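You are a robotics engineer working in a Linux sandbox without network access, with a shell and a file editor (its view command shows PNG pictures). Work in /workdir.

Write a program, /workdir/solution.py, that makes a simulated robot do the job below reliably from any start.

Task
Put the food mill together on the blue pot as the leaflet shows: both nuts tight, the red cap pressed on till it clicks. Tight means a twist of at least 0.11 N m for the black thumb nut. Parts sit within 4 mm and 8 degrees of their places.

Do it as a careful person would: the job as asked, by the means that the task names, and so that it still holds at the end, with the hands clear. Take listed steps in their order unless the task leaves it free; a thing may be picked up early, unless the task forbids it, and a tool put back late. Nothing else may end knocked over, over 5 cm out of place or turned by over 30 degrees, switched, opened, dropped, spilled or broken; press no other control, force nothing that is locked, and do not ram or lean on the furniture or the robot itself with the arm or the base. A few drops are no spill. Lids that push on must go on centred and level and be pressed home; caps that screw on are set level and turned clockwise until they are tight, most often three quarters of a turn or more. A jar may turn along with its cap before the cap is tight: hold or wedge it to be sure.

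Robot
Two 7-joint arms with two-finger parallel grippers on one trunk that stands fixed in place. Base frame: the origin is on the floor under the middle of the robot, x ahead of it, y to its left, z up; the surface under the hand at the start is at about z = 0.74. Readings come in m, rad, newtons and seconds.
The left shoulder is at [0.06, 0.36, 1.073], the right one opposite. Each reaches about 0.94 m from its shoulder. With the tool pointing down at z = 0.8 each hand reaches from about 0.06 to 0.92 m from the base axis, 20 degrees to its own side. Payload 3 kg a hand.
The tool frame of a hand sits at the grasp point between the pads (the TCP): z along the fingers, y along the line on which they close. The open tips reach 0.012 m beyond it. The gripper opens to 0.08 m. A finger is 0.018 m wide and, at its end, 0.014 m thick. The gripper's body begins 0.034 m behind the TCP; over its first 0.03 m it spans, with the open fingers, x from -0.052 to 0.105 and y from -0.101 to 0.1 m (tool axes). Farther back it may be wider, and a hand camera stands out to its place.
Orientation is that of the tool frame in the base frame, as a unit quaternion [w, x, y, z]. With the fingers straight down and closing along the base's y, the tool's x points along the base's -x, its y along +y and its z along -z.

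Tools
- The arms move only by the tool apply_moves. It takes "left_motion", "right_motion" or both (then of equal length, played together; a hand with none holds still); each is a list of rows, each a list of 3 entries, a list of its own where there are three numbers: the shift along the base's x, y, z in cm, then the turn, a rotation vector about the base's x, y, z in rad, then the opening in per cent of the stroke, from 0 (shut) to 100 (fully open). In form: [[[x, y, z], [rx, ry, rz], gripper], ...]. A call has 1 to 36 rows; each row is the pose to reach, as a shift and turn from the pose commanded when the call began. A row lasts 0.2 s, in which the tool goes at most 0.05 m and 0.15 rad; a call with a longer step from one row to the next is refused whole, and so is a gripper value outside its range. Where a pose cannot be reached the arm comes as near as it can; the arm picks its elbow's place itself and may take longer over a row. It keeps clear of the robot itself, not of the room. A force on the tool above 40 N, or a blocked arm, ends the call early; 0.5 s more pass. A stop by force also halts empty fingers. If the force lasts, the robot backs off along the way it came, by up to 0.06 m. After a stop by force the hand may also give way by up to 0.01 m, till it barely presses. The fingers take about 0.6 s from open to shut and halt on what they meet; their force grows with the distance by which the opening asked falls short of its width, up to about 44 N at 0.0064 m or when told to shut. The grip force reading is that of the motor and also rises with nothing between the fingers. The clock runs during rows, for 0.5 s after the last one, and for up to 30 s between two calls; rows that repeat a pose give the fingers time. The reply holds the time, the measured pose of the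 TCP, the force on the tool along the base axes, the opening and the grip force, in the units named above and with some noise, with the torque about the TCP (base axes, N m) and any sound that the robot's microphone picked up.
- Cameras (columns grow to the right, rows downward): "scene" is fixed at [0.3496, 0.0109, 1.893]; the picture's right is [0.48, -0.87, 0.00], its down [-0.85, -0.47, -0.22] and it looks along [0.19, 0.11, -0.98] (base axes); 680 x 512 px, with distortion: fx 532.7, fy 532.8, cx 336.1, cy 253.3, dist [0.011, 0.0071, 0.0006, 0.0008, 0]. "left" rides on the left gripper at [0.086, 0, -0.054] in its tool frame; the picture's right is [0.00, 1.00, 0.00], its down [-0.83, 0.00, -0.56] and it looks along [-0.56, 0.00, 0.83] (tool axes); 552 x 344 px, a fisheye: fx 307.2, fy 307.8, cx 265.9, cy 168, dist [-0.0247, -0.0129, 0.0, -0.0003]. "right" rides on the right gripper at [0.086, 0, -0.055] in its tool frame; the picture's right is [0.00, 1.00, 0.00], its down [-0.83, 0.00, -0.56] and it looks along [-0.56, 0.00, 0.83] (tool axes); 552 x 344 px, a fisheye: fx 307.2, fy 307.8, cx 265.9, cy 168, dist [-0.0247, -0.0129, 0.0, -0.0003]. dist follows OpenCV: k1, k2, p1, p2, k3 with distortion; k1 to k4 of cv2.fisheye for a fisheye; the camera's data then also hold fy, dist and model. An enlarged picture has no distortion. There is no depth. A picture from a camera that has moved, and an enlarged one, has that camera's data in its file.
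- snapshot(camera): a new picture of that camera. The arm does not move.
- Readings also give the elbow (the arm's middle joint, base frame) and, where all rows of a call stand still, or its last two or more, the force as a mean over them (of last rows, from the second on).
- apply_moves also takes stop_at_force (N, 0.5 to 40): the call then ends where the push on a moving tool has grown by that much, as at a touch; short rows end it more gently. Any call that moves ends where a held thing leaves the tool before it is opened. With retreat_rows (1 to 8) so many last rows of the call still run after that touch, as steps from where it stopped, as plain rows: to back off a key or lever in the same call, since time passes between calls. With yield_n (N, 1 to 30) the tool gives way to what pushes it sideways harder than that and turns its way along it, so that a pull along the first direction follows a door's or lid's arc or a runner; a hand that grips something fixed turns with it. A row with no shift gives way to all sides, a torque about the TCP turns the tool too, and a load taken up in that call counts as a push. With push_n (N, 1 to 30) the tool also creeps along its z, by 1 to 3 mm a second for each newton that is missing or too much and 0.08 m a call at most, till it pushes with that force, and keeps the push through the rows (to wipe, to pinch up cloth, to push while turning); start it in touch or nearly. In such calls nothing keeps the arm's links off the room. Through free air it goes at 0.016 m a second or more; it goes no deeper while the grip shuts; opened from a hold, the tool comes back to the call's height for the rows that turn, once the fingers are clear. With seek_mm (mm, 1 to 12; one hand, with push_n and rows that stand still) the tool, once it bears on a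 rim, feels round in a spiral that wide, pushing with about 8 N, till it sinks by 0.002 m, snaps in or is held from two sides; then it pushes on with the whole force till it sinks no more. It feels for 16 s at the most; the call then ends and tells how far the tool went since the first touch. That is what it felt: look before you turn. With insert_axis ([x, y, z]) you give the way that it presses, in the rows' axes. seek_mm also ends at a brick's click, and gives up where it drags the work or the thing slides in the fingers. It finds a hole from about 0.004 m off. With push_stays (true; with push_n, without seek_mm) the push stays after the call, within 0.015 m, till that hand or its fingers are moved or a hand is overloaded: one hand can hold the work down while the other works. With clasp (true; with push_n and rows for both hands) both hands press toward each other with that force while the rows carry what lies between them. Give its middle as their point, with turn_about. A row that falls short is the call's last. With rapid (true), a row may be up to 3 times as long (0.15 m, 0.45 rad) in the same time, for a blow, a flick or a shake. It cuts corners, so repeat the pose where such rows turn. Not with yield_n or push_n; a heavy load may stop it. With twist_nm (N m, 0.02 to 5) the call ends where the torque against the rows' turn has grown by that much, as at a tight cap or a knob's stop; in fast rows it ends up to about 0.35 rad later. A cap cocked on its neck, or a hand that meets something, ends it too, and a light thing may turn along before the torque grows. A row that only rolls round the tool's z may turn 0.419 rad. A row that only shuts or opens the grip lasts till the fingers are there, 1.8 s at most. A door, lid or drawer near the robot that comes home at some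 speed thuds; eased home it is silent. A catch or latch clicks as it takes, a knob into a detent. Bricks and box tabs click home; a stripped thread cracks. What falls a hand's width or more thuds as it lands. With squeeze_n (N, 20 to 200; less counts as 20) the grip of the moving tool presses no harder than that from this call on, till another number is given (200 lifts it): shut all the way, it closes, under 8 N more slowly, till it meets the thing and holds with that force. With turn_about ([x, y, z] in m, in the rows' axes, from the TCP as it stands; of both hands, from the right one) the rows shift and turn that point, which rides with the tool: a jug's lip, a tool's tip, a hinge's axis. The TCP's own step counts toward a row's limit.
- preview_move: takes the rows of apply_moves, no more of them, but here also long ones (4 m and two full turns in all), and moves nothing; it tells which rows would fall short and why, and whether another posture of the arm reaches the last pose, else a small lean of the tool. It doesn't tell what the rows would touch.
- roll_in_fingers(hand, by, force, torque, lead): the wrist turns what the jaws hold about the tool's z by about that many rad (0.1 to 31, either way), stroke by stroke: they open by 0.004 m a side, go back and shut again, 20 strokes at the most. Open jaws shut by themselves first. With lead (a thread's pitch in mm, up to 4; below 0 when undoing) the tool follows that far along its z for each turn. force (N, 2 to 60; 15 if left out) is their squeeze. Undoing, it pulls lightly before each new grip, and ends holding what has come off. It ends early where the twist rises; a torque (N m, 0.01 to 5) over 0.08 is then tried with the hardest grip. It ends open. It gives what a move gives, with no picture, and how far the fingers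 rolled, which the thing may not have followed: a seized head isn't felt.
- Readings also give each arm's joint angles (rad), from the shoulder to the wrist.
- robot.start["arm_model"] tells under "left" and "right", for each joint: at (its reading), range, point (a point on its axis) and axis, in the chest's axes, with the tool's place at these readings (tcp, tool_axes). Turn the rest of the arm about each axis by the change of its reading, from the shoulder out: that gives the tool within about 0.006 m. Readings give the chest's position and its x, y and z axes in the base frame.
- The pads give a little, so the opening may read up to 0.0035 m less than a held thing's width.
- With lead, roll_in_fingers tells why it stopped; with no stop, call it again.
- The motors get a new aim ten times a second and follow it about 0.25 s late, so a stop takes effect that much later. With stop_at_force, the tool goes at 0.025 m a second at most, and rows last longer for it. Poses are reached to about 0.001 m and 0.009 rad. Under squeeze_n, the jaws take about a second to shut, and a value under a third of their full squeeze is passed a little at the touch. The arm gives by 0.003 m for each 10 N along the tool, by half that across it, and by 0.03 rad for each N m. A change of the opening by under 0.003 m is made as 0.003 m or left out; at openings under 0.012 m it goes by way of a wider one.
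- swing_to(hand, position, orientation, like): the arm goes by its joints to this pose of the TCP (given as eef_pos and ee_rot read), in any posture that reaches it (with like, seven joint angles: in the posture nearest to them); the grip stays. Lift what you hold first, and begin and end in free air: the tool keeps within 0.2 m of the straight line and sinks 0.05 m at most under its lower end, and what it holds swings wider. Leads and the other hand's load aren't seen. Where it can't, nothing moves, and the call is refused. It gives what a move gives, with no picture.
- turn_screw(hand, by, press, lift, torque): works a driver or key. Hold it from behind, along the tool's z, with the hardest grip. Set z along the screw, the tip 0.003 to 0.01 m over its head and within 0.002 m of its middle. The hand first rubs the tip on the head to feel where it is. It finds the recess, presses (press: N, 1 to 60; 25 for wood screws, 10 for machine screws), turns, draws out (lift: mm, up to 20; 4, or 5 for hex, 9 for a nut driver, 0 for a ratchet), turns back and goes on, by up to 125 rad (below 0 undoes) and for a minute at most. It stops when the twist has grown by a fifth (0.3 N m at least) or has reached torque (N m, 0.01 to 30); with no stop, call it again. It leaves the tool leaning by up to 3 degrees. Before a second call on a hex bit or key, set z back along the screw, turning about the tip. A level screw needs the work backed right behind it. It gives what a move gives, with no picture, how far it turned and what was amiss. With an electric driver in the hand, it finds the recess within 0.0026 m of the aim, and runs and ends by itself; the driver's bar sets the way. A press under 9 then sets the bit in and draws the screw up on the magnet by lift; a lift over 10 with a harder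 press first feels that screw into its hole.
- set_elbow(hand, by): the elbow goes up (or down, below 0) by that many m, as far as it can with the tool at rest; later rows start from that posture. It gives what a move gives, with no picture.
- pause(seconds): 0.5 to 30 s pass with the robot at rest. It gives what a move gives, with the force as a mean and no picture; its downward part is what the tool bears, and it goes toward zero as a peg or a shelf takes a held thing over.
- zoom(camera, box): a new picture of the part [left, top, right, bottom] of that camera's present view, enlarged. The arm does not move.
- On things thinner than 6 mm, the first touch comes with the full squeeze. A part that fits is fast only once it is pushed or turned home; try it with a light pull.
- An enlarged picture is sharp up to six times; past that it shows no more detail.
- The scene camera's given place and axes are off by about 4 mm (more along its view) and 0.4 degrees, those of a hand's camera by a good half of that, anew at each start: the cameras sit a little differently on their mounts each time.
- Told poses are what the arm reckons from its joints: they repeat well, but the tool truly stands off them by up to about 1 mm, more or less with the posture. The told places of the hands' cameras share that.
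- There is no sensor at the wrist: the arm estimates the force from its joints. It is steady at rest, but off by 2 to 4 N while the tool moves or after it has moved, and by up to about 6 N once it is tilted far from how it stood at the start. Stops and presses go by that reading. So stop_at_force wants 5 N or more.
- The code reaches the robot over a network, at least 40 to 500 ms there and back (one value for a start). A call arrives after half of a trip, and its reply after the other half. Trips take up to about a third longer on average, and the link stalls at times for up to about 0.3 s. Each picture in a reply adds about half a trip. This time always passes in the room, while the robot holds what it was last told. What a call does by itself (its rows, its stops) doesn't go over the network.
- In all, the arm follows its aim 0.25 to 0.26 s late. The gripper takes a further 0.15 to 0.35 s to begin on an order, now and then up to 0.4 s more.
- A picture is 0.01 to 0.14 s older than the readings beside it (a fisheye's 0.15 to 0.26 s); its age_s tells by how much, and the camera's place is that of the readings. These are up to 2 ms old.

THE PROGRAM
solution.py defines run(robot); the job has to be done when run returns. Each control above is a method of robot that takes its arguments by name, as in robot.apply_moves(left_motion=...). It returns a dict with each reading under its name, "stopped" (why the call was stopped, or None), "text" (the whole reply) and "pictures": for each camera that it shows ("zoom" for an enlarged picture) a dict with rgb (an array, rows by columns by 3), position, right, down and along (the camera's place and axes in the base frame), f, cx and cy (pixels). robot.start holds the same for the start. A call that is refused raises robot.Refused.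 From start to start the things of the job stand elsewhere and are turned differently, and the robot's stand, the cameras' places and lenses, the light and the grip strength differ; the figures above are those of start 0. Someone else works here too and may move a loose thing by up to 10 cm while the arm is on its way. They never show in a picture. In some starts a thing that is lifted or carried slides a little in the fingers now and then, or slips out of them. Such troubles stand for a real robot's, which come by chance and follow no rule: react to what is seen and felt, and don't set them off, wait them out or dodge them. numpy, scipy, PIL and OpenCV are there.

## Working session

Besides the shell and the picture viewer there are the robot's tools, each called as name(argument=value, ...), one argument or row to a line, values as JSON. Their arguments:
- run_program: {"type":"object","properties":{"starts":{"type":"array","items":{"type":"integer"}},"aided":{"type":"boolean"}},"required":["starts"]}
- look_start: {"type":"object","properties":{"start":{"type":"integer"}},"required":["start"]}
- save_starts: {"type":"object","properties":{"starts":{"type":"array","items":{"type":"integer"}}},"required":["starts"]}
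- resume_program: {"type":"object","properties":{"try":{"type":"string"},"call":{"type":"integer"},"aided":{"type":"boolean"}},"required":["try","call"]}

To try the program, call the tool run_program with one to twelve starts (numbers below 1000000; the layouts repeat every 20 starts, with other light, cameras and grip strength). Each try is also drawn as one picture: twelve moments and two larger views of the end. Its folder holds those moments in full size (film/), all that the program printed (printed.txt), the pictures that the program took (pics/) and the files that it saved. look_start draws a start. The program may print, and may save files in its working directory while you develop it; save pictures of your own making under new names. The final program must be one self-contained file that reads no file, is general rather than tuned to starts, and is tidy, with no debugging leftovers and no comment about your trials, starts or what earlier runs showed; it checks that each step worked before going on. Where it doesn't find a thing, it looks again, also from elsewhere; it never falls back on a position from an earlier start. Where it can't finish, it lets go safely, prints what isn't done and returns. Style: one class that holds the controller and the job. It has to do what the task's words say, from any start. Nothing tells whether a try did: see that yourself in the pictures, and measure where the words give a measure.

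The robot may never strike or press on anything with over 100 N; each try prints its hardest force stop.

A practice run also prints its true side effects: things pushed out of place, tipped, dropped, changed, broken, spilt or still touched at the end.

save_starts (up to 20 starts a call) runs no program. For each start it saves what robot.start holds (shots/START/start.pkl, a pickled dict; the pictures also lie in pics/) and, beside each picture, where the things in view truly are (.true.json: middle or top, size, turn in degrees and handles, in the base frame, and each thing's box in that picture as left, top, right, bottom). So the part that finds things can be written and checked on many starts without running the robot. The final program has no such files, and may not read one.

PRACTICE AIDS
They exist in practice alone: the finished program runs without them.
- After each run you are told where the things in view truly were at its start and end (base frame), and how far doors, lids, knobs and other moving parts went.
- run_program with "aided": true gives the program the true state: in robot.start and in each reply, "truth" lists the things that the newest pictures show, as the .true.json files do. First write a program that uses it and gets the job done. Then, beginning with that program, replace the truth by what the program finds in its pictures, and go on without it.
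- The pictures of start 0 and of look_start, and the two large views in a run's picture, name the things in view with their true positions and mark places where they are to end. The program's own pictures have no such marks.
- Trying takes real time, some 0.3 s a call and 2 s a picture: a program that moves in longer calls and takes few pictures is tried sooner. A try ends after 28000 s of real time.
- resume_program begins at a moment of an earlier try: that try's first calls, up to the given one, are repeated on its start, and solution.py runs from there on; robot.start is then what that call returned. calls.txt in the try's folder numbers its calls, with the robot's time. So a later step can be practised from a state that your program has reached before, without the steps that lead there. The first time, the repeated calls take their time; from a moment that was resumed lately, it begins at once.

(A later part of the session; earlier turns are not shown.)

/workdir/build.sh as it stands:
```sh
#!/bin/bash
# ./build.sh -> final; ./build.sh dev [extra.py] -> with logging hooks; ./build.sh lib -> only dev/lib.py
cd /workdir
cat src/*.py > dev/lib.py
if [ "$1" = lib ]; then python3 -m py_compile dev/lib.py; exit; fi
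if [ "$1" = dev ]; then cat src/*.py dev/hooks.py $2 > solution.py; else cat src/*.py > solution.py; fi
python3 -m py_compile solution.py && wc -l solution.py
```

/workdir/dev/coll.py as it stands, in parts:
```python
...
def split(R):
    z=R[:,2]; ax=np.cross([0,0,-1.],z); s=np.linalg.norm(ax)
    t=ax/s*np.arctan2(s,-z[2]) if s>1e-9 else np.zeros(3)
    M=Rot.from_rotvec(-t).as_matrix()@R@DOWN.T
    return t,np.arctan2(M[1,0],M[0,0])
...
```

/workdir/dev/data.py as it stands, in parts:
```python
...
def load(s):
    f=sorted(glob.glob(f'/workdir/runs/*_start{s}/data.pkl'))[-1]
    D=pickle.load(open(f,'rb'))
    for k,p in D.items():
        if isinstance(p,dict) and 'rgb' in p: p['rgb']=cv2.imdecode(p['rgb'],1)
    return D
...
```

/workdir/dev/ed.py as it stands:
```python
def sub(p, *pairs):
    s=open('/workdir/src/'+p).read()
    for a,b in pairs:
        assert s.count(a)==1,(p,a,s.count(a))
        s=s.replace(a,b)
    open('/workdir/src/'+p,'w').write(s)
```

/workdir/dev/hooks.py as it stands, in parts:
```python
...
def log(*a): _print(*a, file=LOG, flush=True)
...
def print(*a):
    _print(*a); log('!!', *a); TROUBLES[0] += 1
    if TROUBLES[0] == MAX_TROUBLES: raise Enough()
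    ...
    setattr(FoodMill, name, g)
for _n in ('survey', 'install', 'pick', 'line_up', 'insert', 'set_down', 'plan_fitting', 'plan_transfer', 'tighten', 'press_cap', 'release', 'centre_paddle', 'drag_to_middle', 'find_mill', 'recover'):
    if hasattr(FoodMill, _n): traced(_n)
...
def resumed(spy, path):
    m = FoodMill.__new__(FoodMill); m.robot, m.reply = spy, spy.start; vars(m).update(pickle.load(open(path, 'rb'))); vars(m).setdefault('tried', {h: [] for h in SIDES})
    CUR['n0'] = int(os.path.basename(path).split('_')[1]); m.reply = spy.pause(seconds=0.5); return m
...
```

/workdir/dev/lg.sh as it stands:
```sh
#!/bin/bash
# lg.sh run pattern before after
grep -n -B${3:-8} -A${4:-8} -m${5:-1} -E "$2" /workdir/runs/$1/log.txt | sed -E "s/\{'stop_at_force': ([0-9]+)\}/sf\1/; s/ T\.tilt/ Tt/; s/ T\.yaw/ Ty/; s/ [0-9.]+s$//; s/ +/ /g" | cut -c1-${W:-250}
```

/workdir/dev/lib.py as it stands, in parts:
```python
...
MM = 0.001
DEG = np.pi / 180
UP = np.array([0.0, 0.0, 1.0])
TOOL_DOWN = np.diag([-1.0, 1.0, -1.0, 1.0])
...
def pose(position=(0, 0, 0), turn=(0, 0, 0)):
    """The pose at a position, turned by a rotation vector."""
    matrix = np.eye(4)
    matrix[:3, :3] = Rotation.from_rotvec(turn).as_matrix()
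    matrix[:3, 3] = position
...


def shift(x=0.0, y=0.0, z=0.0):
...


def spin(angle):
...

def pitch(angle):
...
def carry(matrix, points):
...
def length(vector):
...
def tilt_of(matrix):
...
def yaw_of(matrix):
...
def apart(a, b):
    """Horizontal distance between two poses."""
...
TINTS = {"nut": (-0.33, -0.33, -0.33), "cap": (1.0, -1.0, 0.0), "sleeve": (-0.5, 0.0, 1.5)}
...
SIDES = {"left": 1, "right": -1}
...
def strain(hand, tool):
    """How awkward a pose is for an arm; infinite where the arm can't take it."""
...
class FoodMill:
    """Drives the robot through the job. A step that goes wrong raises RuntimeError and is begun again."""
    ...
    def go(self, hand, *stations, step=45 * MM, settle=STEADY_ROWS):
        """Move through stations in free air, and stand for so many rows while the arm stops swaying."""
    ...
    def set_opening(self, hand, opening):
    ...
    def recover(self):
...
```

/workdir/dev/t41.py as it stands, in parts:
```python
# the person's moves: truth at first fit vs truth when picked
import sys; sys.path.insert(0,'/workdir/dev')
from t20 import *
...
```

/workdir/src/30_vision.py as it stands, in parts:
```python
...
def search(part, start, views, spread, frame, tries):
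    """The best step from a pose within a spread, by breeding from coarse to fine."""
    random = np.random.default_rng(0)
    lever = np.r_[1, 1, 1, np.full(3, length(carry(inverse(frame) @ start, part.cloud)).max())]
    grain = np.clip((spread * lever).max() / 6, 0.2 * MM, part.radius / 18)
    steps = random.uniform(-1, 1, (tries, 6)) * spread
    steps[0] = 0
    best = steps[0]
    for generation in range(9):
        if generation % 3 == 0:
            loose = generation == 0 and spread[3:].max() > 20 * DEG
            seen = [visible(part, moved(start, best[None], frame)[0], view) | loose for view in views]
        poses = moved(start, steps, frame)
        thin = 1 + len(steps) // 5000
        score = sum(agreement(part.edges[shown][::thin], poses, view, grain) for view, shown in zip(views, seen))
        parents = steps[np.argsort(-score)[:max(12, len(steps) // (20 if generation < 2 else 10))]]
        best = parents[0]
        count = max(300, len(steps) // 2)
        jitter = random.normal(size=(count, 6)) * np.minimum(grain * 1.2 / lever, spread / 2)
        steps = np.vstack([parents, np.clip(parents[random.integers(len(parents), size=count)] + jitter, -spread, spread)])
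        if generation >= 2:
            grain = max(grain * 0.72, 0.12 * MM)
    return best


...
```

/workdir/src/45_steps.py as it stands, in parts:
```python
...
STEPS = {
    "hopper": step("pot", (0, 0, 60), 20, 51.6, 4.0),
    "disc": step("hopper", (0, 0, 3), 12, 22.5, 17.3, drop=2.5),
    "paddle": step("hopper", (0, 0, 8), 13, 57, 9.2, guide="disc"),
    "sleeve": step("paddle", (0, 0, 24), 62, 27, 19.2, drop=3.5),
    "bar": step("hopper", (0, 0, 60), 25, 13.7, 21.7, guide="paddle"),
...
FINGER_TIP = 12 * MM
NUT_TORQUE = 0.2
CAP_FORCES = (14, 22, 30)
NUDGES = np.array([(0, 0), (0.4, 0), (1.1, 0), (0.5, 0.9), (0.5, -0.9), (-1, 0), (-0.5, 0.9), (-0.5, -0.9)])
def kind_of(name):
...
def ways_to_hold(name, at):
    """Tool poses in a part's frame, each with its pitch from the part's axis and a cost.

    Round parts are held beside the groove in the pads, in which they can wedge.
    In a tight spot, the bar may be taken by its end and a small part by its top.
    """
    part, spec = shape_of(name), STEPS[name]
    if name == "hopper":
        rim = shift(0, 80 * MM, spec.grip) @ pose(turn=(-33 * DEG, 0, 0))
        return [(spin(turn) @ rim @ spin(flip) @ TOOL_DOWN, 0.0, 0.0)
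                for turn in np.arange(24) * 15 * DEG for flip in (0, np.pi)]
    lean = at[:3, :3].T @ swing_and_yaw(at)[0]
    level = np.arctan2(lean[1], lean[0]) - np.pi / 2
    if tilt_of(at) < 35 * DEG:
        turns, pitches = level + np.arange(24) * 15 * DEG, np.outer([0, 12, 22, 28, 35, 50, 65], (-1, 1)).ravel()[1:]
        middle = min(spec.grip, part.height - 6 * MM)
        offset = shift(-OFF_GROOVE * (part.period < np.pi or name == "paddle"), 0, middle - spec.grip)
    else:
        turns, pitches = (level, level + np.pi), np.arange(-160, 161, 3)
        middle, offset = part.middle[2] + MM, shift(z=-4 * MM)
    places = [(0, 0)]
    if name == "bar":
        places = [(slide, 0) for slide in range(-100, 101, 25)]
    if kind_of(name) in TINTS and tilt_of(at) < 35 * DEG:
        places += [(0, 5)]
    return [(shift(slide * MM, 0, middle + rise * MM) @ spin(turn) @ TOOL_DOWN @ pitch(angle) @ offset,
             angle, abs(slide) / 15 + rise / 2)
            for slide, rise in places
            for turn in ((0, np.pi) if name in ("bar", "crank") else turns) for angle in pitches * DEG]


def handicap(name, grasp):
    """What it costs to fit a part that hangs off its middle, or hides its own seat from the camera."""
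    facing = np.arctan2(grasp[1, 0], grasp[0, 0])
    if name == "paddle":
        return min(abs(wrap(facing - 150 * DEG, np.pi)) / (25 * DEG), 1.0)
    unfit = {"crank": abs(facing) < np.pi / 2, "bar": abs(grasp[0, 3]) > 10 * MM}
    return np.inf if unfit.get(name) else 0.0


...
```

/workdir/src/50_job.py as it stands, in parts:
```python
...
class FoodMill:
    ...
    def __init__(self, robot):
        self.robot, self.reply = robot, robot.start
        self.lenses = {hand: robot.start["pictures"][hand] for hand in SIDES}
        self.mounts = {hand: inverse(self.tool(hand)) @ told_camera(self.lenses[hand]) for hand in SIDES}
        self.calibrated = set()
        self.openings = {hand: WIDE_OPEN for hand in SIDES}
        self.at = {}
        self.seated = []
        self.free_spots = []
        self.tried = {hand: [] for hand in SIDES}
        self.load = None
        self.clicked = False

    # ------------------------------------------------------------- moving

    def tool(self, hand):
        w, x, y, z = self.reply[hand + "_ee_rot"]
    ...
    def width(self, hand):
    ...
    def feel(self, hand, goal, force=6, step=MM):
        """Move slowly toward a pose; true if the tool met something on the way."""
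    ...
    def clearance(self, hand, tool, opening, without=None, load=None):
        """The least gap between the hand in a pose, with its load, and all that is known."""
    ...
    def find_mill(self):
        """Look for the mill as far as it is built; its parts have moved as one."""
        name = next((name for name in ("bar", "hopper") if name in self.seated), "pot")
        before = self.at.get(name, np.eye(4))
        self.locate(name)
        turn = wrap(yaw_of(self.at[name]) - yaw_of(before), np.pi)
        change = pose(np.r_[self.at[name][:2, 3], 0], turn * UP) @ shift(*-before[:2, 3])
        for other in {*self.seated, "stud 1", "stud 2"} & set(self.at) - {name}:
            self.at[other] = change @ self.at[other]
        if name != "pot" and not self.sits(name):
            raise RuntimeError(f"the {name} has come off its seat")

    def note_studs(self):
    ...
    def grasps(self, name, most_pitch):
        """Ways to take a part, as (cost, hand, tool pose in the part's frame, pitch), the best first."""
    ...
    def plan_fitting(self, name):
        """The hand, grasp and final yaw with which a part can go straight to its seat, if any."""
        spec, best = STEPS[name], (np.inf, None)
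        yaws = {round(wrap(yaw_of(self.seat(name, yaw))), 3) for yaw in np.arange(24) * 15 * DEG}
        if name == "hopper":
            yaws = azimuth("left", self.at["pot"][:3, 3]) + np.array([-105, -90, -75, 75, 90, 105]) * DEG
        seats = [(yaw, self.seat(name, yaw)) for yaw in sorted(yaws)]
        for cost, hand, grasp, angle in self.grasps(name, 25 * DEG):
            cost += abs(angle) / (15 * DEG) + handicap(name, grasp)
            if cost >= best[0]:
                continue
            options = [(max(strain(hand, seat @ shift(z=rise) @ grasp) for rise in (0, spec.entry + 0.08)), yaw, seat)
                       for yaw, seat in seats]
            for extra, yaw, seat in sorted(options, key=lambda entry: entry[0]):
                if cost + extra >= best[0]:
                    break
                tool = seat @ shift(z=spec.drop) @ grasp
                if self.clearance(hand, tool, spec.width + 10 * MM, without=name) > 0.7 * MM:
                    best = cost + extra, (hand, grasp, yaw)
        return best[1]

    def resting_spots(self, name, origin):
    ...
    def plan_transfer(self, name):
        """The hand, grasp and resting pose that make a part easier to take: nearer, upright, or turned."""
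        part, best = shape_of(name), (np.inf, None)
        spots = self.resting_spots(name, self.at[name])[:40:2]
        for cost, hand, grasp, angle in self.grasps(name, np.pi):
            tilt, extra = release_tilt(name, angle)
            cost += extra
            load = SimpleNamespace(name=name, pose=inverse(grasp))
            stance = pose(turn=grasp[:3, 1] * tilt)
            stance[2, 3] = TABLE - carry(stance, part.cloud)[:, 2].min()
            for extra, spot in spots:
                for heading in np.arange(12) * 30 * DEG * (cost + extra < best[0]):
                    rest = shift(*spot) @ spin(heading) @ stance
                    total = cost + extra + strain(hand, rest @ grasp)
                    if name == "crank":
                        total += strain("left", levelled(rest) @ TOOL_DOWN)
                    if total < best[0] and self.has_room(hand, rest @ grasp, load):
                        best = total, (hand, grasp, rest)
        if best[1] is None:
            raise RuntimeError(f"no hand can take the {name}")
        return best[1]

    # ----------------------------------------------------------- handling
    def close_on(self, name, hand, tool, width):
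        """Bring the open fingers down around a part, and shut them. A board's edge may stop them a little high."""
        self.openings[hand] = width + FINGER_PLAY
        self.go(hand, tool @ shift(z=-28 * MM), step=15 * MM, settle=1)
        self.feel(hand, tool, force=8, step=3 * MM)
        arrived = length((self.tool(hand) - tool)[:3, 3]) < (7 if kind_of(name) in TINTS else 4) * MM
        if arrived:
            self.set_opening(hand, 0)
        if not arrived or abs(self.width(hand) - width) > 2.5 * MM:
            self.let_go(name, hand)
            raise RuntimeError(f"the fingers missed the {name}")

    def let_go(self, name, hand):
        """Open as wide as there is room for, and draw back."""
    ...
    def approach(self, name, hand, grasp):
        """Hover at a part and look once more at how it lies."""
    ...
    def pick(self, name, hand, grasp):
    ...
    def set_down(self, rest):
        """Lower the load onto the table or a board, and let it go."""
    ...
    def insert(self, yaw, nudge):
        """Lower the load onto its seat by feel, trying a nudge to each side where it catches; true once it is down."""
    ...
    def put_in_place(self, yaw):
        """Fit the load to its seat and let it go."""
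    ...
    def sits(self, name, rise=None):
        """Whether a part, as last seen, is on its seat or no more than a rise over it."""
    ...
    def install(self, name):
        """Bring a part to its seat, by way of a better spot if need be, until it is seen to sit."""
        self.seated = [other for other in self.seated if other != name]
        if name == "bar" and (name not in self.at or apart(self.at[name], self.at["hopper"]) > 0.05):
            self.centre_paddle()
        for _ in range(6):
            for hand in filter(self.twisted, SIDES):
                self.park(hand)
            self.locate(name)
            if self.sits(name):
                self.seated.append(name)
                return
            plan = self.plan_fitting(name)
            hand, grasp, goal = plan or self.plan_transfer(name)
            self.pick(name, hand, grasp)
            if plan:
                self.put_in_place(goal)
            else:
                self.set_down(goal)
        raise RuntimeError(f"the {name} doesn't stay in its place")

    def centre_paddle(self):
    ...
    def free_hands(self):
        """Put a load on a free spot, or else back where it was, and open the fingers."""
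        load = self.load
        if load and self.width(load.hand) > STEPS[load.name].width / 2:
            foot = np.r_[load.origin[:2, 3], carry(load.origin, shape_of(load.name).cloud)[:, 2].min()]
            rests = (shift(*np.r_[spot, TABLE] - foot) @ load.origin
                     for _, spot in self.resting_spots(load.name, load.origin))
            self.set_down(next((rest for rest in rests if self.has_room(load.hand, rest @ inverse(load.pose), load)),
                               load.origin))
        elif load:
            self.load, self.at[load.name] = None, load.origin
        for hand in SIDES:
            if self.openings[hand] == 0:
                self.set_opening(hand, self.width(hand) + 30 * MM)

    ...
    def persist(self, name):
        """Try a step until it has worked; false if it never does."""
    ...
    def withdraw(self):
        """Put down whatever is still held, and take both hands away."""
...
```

```bash
cd /workdir && cp -r src old/src_030 && cat > /tmp/e.py <<'E'
import sys; sys.path.insert(0,'/workdir/dev')
from ed import sub
sub('45_steps.py',
('''    In a tight spot, the bar may be taken by its end and a small part by its top.
''','''    In a tight spot, the bar may be taken by its end, the crank by its knob and a small part by its top.
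'''),
('''    places = [(0, 0)]
    if name == "bar":
        places = [(slide, 0) for slide in range(-100, 101, 25)]
    if kind_of(name) in TINTS and tilt_of(at) < 35 * DEG:
        places += [(0, 5)]
    return [(shift(slide * MM, 0, middle + rise * MM) @ spin(turn) @ TOOL_DOWN @ pitch(angle) @ offset,
             angle, abs(slide) / 15 + rise / 2)
            for slide, rise in places
            for turn in ((0, np.pi) if name in ("bar", "crank") else turns) for angle in pitches * DEG]
''','''    places = {"bar": [(slide, 0, (0, np.pi)) for slide in range(-100, 101, 25)],
              "crank": [(0, 0, (0, np.pi)), (56, 22, turns)]}.get(name, [(0, 0, turns)])
    if kind_of(name) in TINTS and tilt_of(at) < 35 * DEG:
        places += [(0, 5, turns)]
    return [(shift(slide * MM, 0, middle + rise * MM) @ spin(turn) @ TOOL_DOWN @ pitch(angle) @ offset,
             angle, abs(slide) / 15 + rise / 2)
            for slide, rise, headings in places for turn in headings for angle in pitches * DEG]
'''),
('''    unfit = {"crank": abs(facing) < np.pi / 2, "bar": abs(grasp[0, 3]) > 10 * MM}
    return np.inf if unfit.get(name) else 0.0
''','''    off_middle = name in ("bar", "crank") and abs(grasp[0, 3]) > 10 * MM
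    return np.inf if off_middle or (name == "crank" and abs(facing) < np.pi / 2) else 0.0
'''),
('''NUT_TORQUE = 0.2
''','''POT_PLAY = 38 * MM
NUT_TORQUE = 0.2
'''))
sub('50_job.py',
('''        self.clicked = False

    # ------------------------------------------------------------- moving
''','''        self.clicked = False
        self.pot_slid = np.zeros(2)

    # ------------------------------------------------------------- moving
'''),
('''        change = pose(np.r_[self.at[name][:2, 3], 0], turn * UP) @ shift(*-before[:2, 3])
        for other in {*self.seated, "stud 1", "stud 2"} & set(self.at) - {name}:
            self.at[other] = change @ self.at[other]
        if name != "pot" and not self.sits(name):
            raise RuntimeError(f"the {name} has come off its seat")
''','''        self.note_mill_moved(pose(np.r_[self.at[name][:2, 3], 0], turn * UP) @ shift(*-before[:2, 3]), name)
        if name != "pot" and not self.sits(name):
            raise RuntimeError(f"the {name} has come off its seat")

    def note_mill_moved(self, change, without=None):
        for name in {*self.seated, "stud 1", "stud 2"} & set(self.at) - {without}:
            self.at[name] = change @ self.at[name]
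'''),
('''        """The hand, grasp and resting pose that make a part easier to take: nearer, upright, or turned."""
''','''        """The hand, grasp and resting pose, if any, that make a part easier to take: nearer, upright, or turned."""
'''),
('''        if best[1] is None:
            raise RuntimeError(f"no hand can take the {name}")
        return best[1]
''','''        return best[1]
'''),
('''        if not arrived or abs(self.width(hand) - width) > 2.5 * MM:
''','''        if not arrived or not -2.5 * MM < self.width(hand) - width < (5 if name == "crank" else 2.5) * MM:
'''),
('''        for _ in range(6):
            for hand in filter(self.twisted, SIDES):
''','''        for attempt in range(6):
            for hand in filter(self.twisted, SIDES):
'''),
('''            plan = self.plan_fitting(name)
            hand, grasp, goal = plan or self.plan_transfer(name)
            self.pick(name, hand, grasp)
            if plan:
                self.put_in_place(goal)
            else:
                self.set_down(goal)
        raise RuntimeError(f"the {name} doesn't stay in its place")
''','''            for planner, finish in ((self.plan_fitting, self.put_in_place), (self.plan_transfer, self.set_down)):
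                plan = planner(name)
                if plan:
                    hand, grasp, goal = plan
                    self.pick(name, hand, grasp)
                    finish(goal)
                    break
            else:
                self.make_room(name, (0, 50, -50)[attempt % 3] * DEG)
        raise RuntimeError(f"the {name} doesn't stay in its place")

    def make_room(self, name, veer):
        """Slide the mill by its rim a little away from a part that no hand can get at."""
        away = carry(spin(veer), (self.at["pot"] - self.at[name])[:3, 3])[:2]
        slide = shift(*POT_PLAY * away / length(away) - self.pot_slid)
        hindering = "hopper" in self.seated and 0.07 < length(away) < 0.25
        for _, hand, grasp, _ in self.grasps("hopper", 0) if hindering else []:
            end = slide @ self.at["hopper"] @ grasp
            if np.isfinite(strain(hand, end)) and self.clearance(hand, end, 20 * MM, without="hopper") > 5 * MM:
                break
        else:
            raise RuntimeError(f"no hand can take the {name}")
        self.approach("hopper", hand, grasp)
        self.close_on("hopper", hand, self.at["hopper"] @ grasp, STEPS["hopper"].width)
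        start = self.tool(hand)
        self.feel(hand, slide @ start, force=15)
        slid = (self.tool(hand) - start)[:2, 3]
        self.pot_slid += slid
        self.note_mill_moved(shift(*slid))
        self.let_go("hopper", hand)
        self.find_mill()
'''),
('''            self.load, self.at[load.name] = None, load.origin
''','''            fell = self.tool(load.hand) @ load.pose
            seat = self.seat(load.name, yaw_of(fell))
            self.load, self.at[load.name] = None, seat if apart(fell, seat) < 0.04 else load.origin
'''))
sub('30_vision.py',
('''        steps = np.vstack([parents, np.clip(parents[random.integers(len(parents), size=count)] + jitter, -spread, spread)])
''','''        children = parents[random.integers(len(parents), size=count)] + jitter
        steps = np.vstack([parents, np.clip(children, -spread, spread)])
'''))
E
python3 /tmp/e.py && sed -i "s/vars(m).setdefault('tried', {h: \[\] for h in SIDES})/vars(m).setdefault('tried', {h: [] for h in SIDES}); vars(m).setdefault('pot_slid', np.zeros(2))/; s/'find_mill', 'recover'):/'find_mill', 'recover', 'make_room'):/" dev/hooks.py && cp runs/030_start71/state_265_install.pkl /tmp/s71.pkl && cat > /tmp/x.py <<'E'
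def dev_main(spy):
    m = resumed(spy, '/workdir/runs/030_start71/state_265_install.pkl')
    m.persist('paddle'); m.withdraw()
E
./build.sh dev /tmp/x.py; sed -n 262,268p runs/030_start71/calls.txt | cut -c1-150
```

```text
1589 solution.py
262 479.6 s apply_moves
263 479.8 s zoom
264 482.2 s apply_moves
265 482.4 s zoom
266 485.9 s apply_moves
267 486.1 s zoom
268 488.6 s apply_moves
```

resume_program(
  try="030_start71",
  call=265,
  aided=true,
)

```text
start 71: the program ran to its end; ended at 630 s after 72 calls; force stops 0; side effects: none; picture: runs/031_start71/film.png
truly, at the start (base frame, m): blue enamel pot middle [0.749, 0.263, 0.78], turned -141.0 degrees; mill hopper middle [0.699, 0.545, 0.788], turned -89.0 degrees; sieve disc middle [0.79, -0.263, 0.754], turned -26.0 degrees; mill paddle middle [0.811, 0.051, 0.787], turned -60.0 degrees; spacer sleeve middle [0.702, 0.119, 0.754], turned -56.0 degrees; cross bar middle [0.557, 0.517, 0.752], turned 82.0 degrees; mill crank middle [0.704, -0.098, 0.771], turned 93.0 degrees; black thumb nut middle [0.587, 0.06, 0.752], turned 179.0 degrees; black thumb nut middle [0.534, 0.142, 0.748], turned 46.0 degrees; red spindle cap middle [0.616, -0.21, 0.757], turned -157.0 degrees; paddle board middle [0.714, -0.098, 0.752], turned -93.0 degrees; hopper board middle [0.654, 0.544, 0.744], turned -89.0 degrees
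truly, at the end (base frame, m): blue enamel pot middle [0.734, 0.285, 0.78], turned -137.0 degrees; mill hopper middle [0.733, 0.285, 0.841], turned -114.0 degrees; sieve disc middle [0.733, 0.285, 0.812], turned 18.0 degrees; mill paddle middle [0.733, 0.285, 0.85], turned -115.0 degrees; spacer sleeve middle [0.702, 0.119, 0.754], turned -56.0 degrees; cross bar middle [0.557, 0.517, 0.752], turned 82.0 degrees; mill crank middle [0.704, -0.098, 0.771], turned 93.0 degrees; black thumb nut middle [0.587, 0.06, 0.752], turned 179.0 degrees; black thumb nut middle [0.534, 0.142, 0.748], turned 46.0 degrees; red spindle cap middle [0.616, -0.21, 0.757], turned -157.0 degrees; hopper board middle [0.654, 0.544, 0.744], turned -89.0 degrees
end t=629.8 calls=72 cpu=15 real=124
```

```bash
cd /workdir && W=230 dev/lg.sh 031_start71 "make_room" 0 50
```

```text
6:make_room #5 t=489.1 cpu=2 paddle 0.0
7- fit2 #7 hopper q=0.91 at [748.9 262.7 799.6] moved [-0.1 0.2 -0.4] tilt 0.2 yaw 67.1 err [ 0.1 -0.3 -0.9] Tt 0 Ty -113.0
8- #9 t=499.2 l [684.6 214.3 851. ] w 0.0195 F [-0.6, -0.7, 0.7] M [0.09, 0.02, 0.01] sf8 
9- #11 t=508.0 l [666.1 242.4 854.3] w 0.0024 F [4.1, -7.9, 4.3] M [0.2, 0.0, -0.4] sf15 
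10-find_mill #13 t=512.3 cpu=2
11- fit3 #17 hopper q=0.72 at [730.4 285.3 800.1] moved [ 1.6 -4.9 0.5] tilt 2.4 yaw 65.4 err [-0.8 0.2 -0.5] Tt 0 Ty -114.0
12- fit4 #17 hopper q=0.99 at [733.3 284.4 799.7] moved [ 4.5 -5.8 0.1] tilt 0.6 yaw 65.6 err [ 0.2 -0.2 -0.8] Tt 0 Ty -114.0
13- fit5 #21 paddle q=0.93 at [840.2 116.5 739.2] moved [ 0.8 -0.4 -1.5] tilt 11.9 yaw 144.7 err [ 0. -0.2 -0.7] Tt 12 Ty -36.0
14- fit6 #21 paddle q=0.92 at [840.2 116.5 739.2] moved [ 0.8 -0.4 -1.5] tilt 11.9 yaw 144.6 err [ 0. -0.2 -0.8] Tt 12 Ty -36.0
15-plan_fitting #21 t=525.9 cpu=6 paddle
16-plan_transfer #21 t=525.9 cpu=6 paddle
17- -> left pitch/yaw at pick [ -8.1 -14.6 0. ] -198 goal (array([700., 520., 740.]), 0)
18-pick #21 t=525.9 cpu=7 paddle left
19- fit7 #24 paddle q=0.97 at [839.9 117.2 739.9] moved [-0.3 0.8 0.7] tilt 11.8 yaw 144.8 err [-0.3 0.3 -0. ] Tt 12 Ty -36.0
20- #26 t=541.2 l [849.6 116.8 794.8] w 0.0249 F [-0.3, -0.1, 1.8] M [0.05, -0.06, -0.05] sf8 
21-set_down #28 t=544.6 cpu=7
22- #31 t=555.7 l [701.6 519. 807.5] w 0.0093 F [-1.5, -3.4, 2.0] M [-0.07, -0.11, -0.11] sf6 STOP stopped in row 14 (left hand): the force on the tool changed by as much as was a
23-release #31 t=555.7 cpu=7
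24- fit8 #37 paddle q=0.51 at [698.3 520.9 747.1] moved [-1.9 0.6 -4.5] tilt 3.1 yaw -61.4 err [-3.1 0.3 0.1] Tt 12 Ty 122.0
25- fit9 #37 paddle q=0.94 at [695.5 522.3 747.2] moved [-4.7 2.1 -4.4] tilt 11.9 yaw -57.4 err [ 0.4 -0.6 -0.8] Tt 12 Ty 122.0
26-plan_fitting #37 t=565.1 cpu=9 paddle
27- -> left pitch/yaw at pick [ 5.3 10.6 -0. ] -87 goal 66
28-pick #37 t=565.1 cpu=10 paddle left
29- fit10 #39 paddle q=0.97 at [694.9 523. 748.2] moved [-0.6 0.7 1. ] tilt 12.2 yaw -57.7 err [-0.1 -0.2 0.2] Tt 12 Ty 122.0
30- #41 t=577.6 l [705.4 514.8 803.2] w 0.0249 F [-1.9, -1.4, 1.1] M [0.0, -0.31, -0.1] sf8 
31-line_up #43 t=581.1 cpu=10 1.145 J [[-0.679, 0.827, 0.627], [-0.6, -0.431, -0.126]]
32- fit11 #46 paddle q=0.95 at [713.1 312.2 895.4] moved [-0.2 -0.1 -0.2] tilt 0.3 yaw 66.5 err [-0.1 0.3 -0.6] Tt 0 Ty -114.0
33- fit12 #46 paddle q=0.95 at [713. 312.2 895.4] moved [-0.3 -0.2 -0.2] tilt 0.3 yaw 66.4 err [-0.2 0.2 -0.6] Tt 0 Ty -114.0
34- fit13 #46 paddle q=0.95 at [713.1 312.2 895.4] moved [-0.2 -0.1 -0.2] tilt 0.3 yaw 66.5 err [-0.1 0.3 -0.6] Tt 0 Ty -114.0
35- fit14 #51 hopper q=0.96 at [733.4 285. 799.8] moved [0.1 0.6 0.1] tilt 0.3 yaw 65.6 err [ 0.3 0.2 -0.7] Tt 0 Ty -114.0
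36- fit15 #53 disc q=0.86 at [732.7 284.1 802.7] moved [-0.4 0.3 -0.1] tilt 0.3 yaw 43.5 err [ 0.7 0.2 -0.3] Tt 0 Ty 18.0
37- fit16 #55 paddle q=0.95 at [732.4 283.9 836.4] moved [ 0.1 -0. 0. ] tilt 0.2 yaw 65.6 err [-0.5 0.1 0.4] Tt 0 Ty -115.0
38- fit17 #55 paddle q=0.95 at [732.4 283.9 836.5] moved [ 0. -0.1 0.1] tilt 0.2 yaw 65.6 err [-0.5 0. 0.5] Tt 0 Ty -115.0
39- fit18 #55 paddle q=0.95 at [732.4 284. 836.4] moved [ 0.1 -0. 0. ] tilt 0.2 yaw 65.6 err [-0.5 0.1 0.4] Tt 0 Ty -115.0
40- fit19 #56 hopper q=0.87 at [733.3 285.1 799.8] moved [-0.1 0.1 -0. ] tilt 0.2 yaw 65.6 err [ 0.2 0.1 -0.7] Tt 0 Ty -114.0
41- fit20 #58 disc q=0.81 at [732.7 284.1 802.8] moved [-0. 0. 0.] tilt 0.4 yaw 43.5 err [ 0.7 0.2 -0.2] Tt 0 Ty 18.0
42- ecc [-0.6 -1. ]
43-insert #58 t=596.3 cpu=15 1.145 0.0007
44- #63 t=612.7 l [735.9 286.9 864.3] w 0.0093 F [-0.4, 0.3, 2.8] M [-0.13, -0.01, 0.04] sf6 
45-drag_to_middle #64 t=613.6 cpu=15 left
46- ecc drag [ 0. -0.]
47-release #65 t=615.7 cpu=15
48- fit21 #71 paddle q=0.90 at [732.9 284.9 807.7] moved [-0.1 -0.1 0.2] tilt 0.2 yaw 65.4 err [-0.1 0. 0.7] Tt 0 Ty -115.0
49-!! end t=629.8 calls=72 cpu=15 real=124
```

```bash
cd /workdir && cat > dev/stress.py <<'E'
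MAX_TROUBLES = 14
def dev_main(spy):
    global ways_to_hold
    m = FoodMill(spy)
    seed = int(abs(spy.start['right_eef_pos'][0] * 1e4 + spy.start['left_eef_pos'][1] * 1e5 + spy.start['pictures']['left']['cx'] * 100)); rng = np.random.default_rng(seed)
    names = list(STEPS)
    rooms = set(rng.choice(names[1:], 2, replace=False).tolist())
    drop = ['disc', 'paddle', 'sleeve', 'bar', 'nut 2', 'crank', 'cap', 'hopper'][seed % 8]
    print('TEST rooms', rooms, 'drop', drop)
    state = dict(dropped=False, knob=False)
    ins = m.insert
    def insert(yaw, nudge):
        if m.load.name == drop and not state['dropped']:
            state['dropped'] = True; h = m.load.hand
            m.set_opening(h, STEPS[drop].width + 14 * MM); m.go(h, m.tool(h) @ shift(z=-30 * MM)); m.set_opening(h, 0)
        return ins(yaw, nudge)
    m.insert = insert
    pf = m.plan_fitting; pt = m.plan_transfer; w0 = ways_to_hold
    m.plan_fitting = lambda name: None if name == 'crank' and not state['knob'] else pf(name)
    def plan_transfer(name):
        global ways_to_hold
        if name == 'crank' and not state['knob']:
            state['knob'] = True; ways_to_hold = lambda n, at: [w for w in w0(n, at) if w[2] > 5]
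        r = pt(name); ways_to_hold = w0; return r
    m.plan_transfer = plan_transfer
    for name in ['pot'] + names:
        if name in rooms:
            keep = m.at.get('bush'); a = rng.uniform(0, 7)
            m.at['bush'] = shift(0.11 * np.cos(a), 0.11 * np.sin(a)) @ m.at['pot']
            try: m.make_room('bush', 0.0)
            except RuntimeError as e: print('room', e); m.recover()
            m.at.pop('bush', None)
            if keep is not None: m.at['bush'] = keep
            T = {t['name'].split()[-1]: t for t in spy.truth if 'centre' in t}
            log('ROOM', name, round(a / DEG), m.pot_slid * 1000, {k: (T[k]['centre'], T[k]['tilt']) for k in ('pot', 'hopper', 'disc') if k in T})
        if not m.persist(name): print('FAILED', name); break
    m.withdraw()
E
./build.sh dev dev/stress.py
```

```text
1623 solution.py
```

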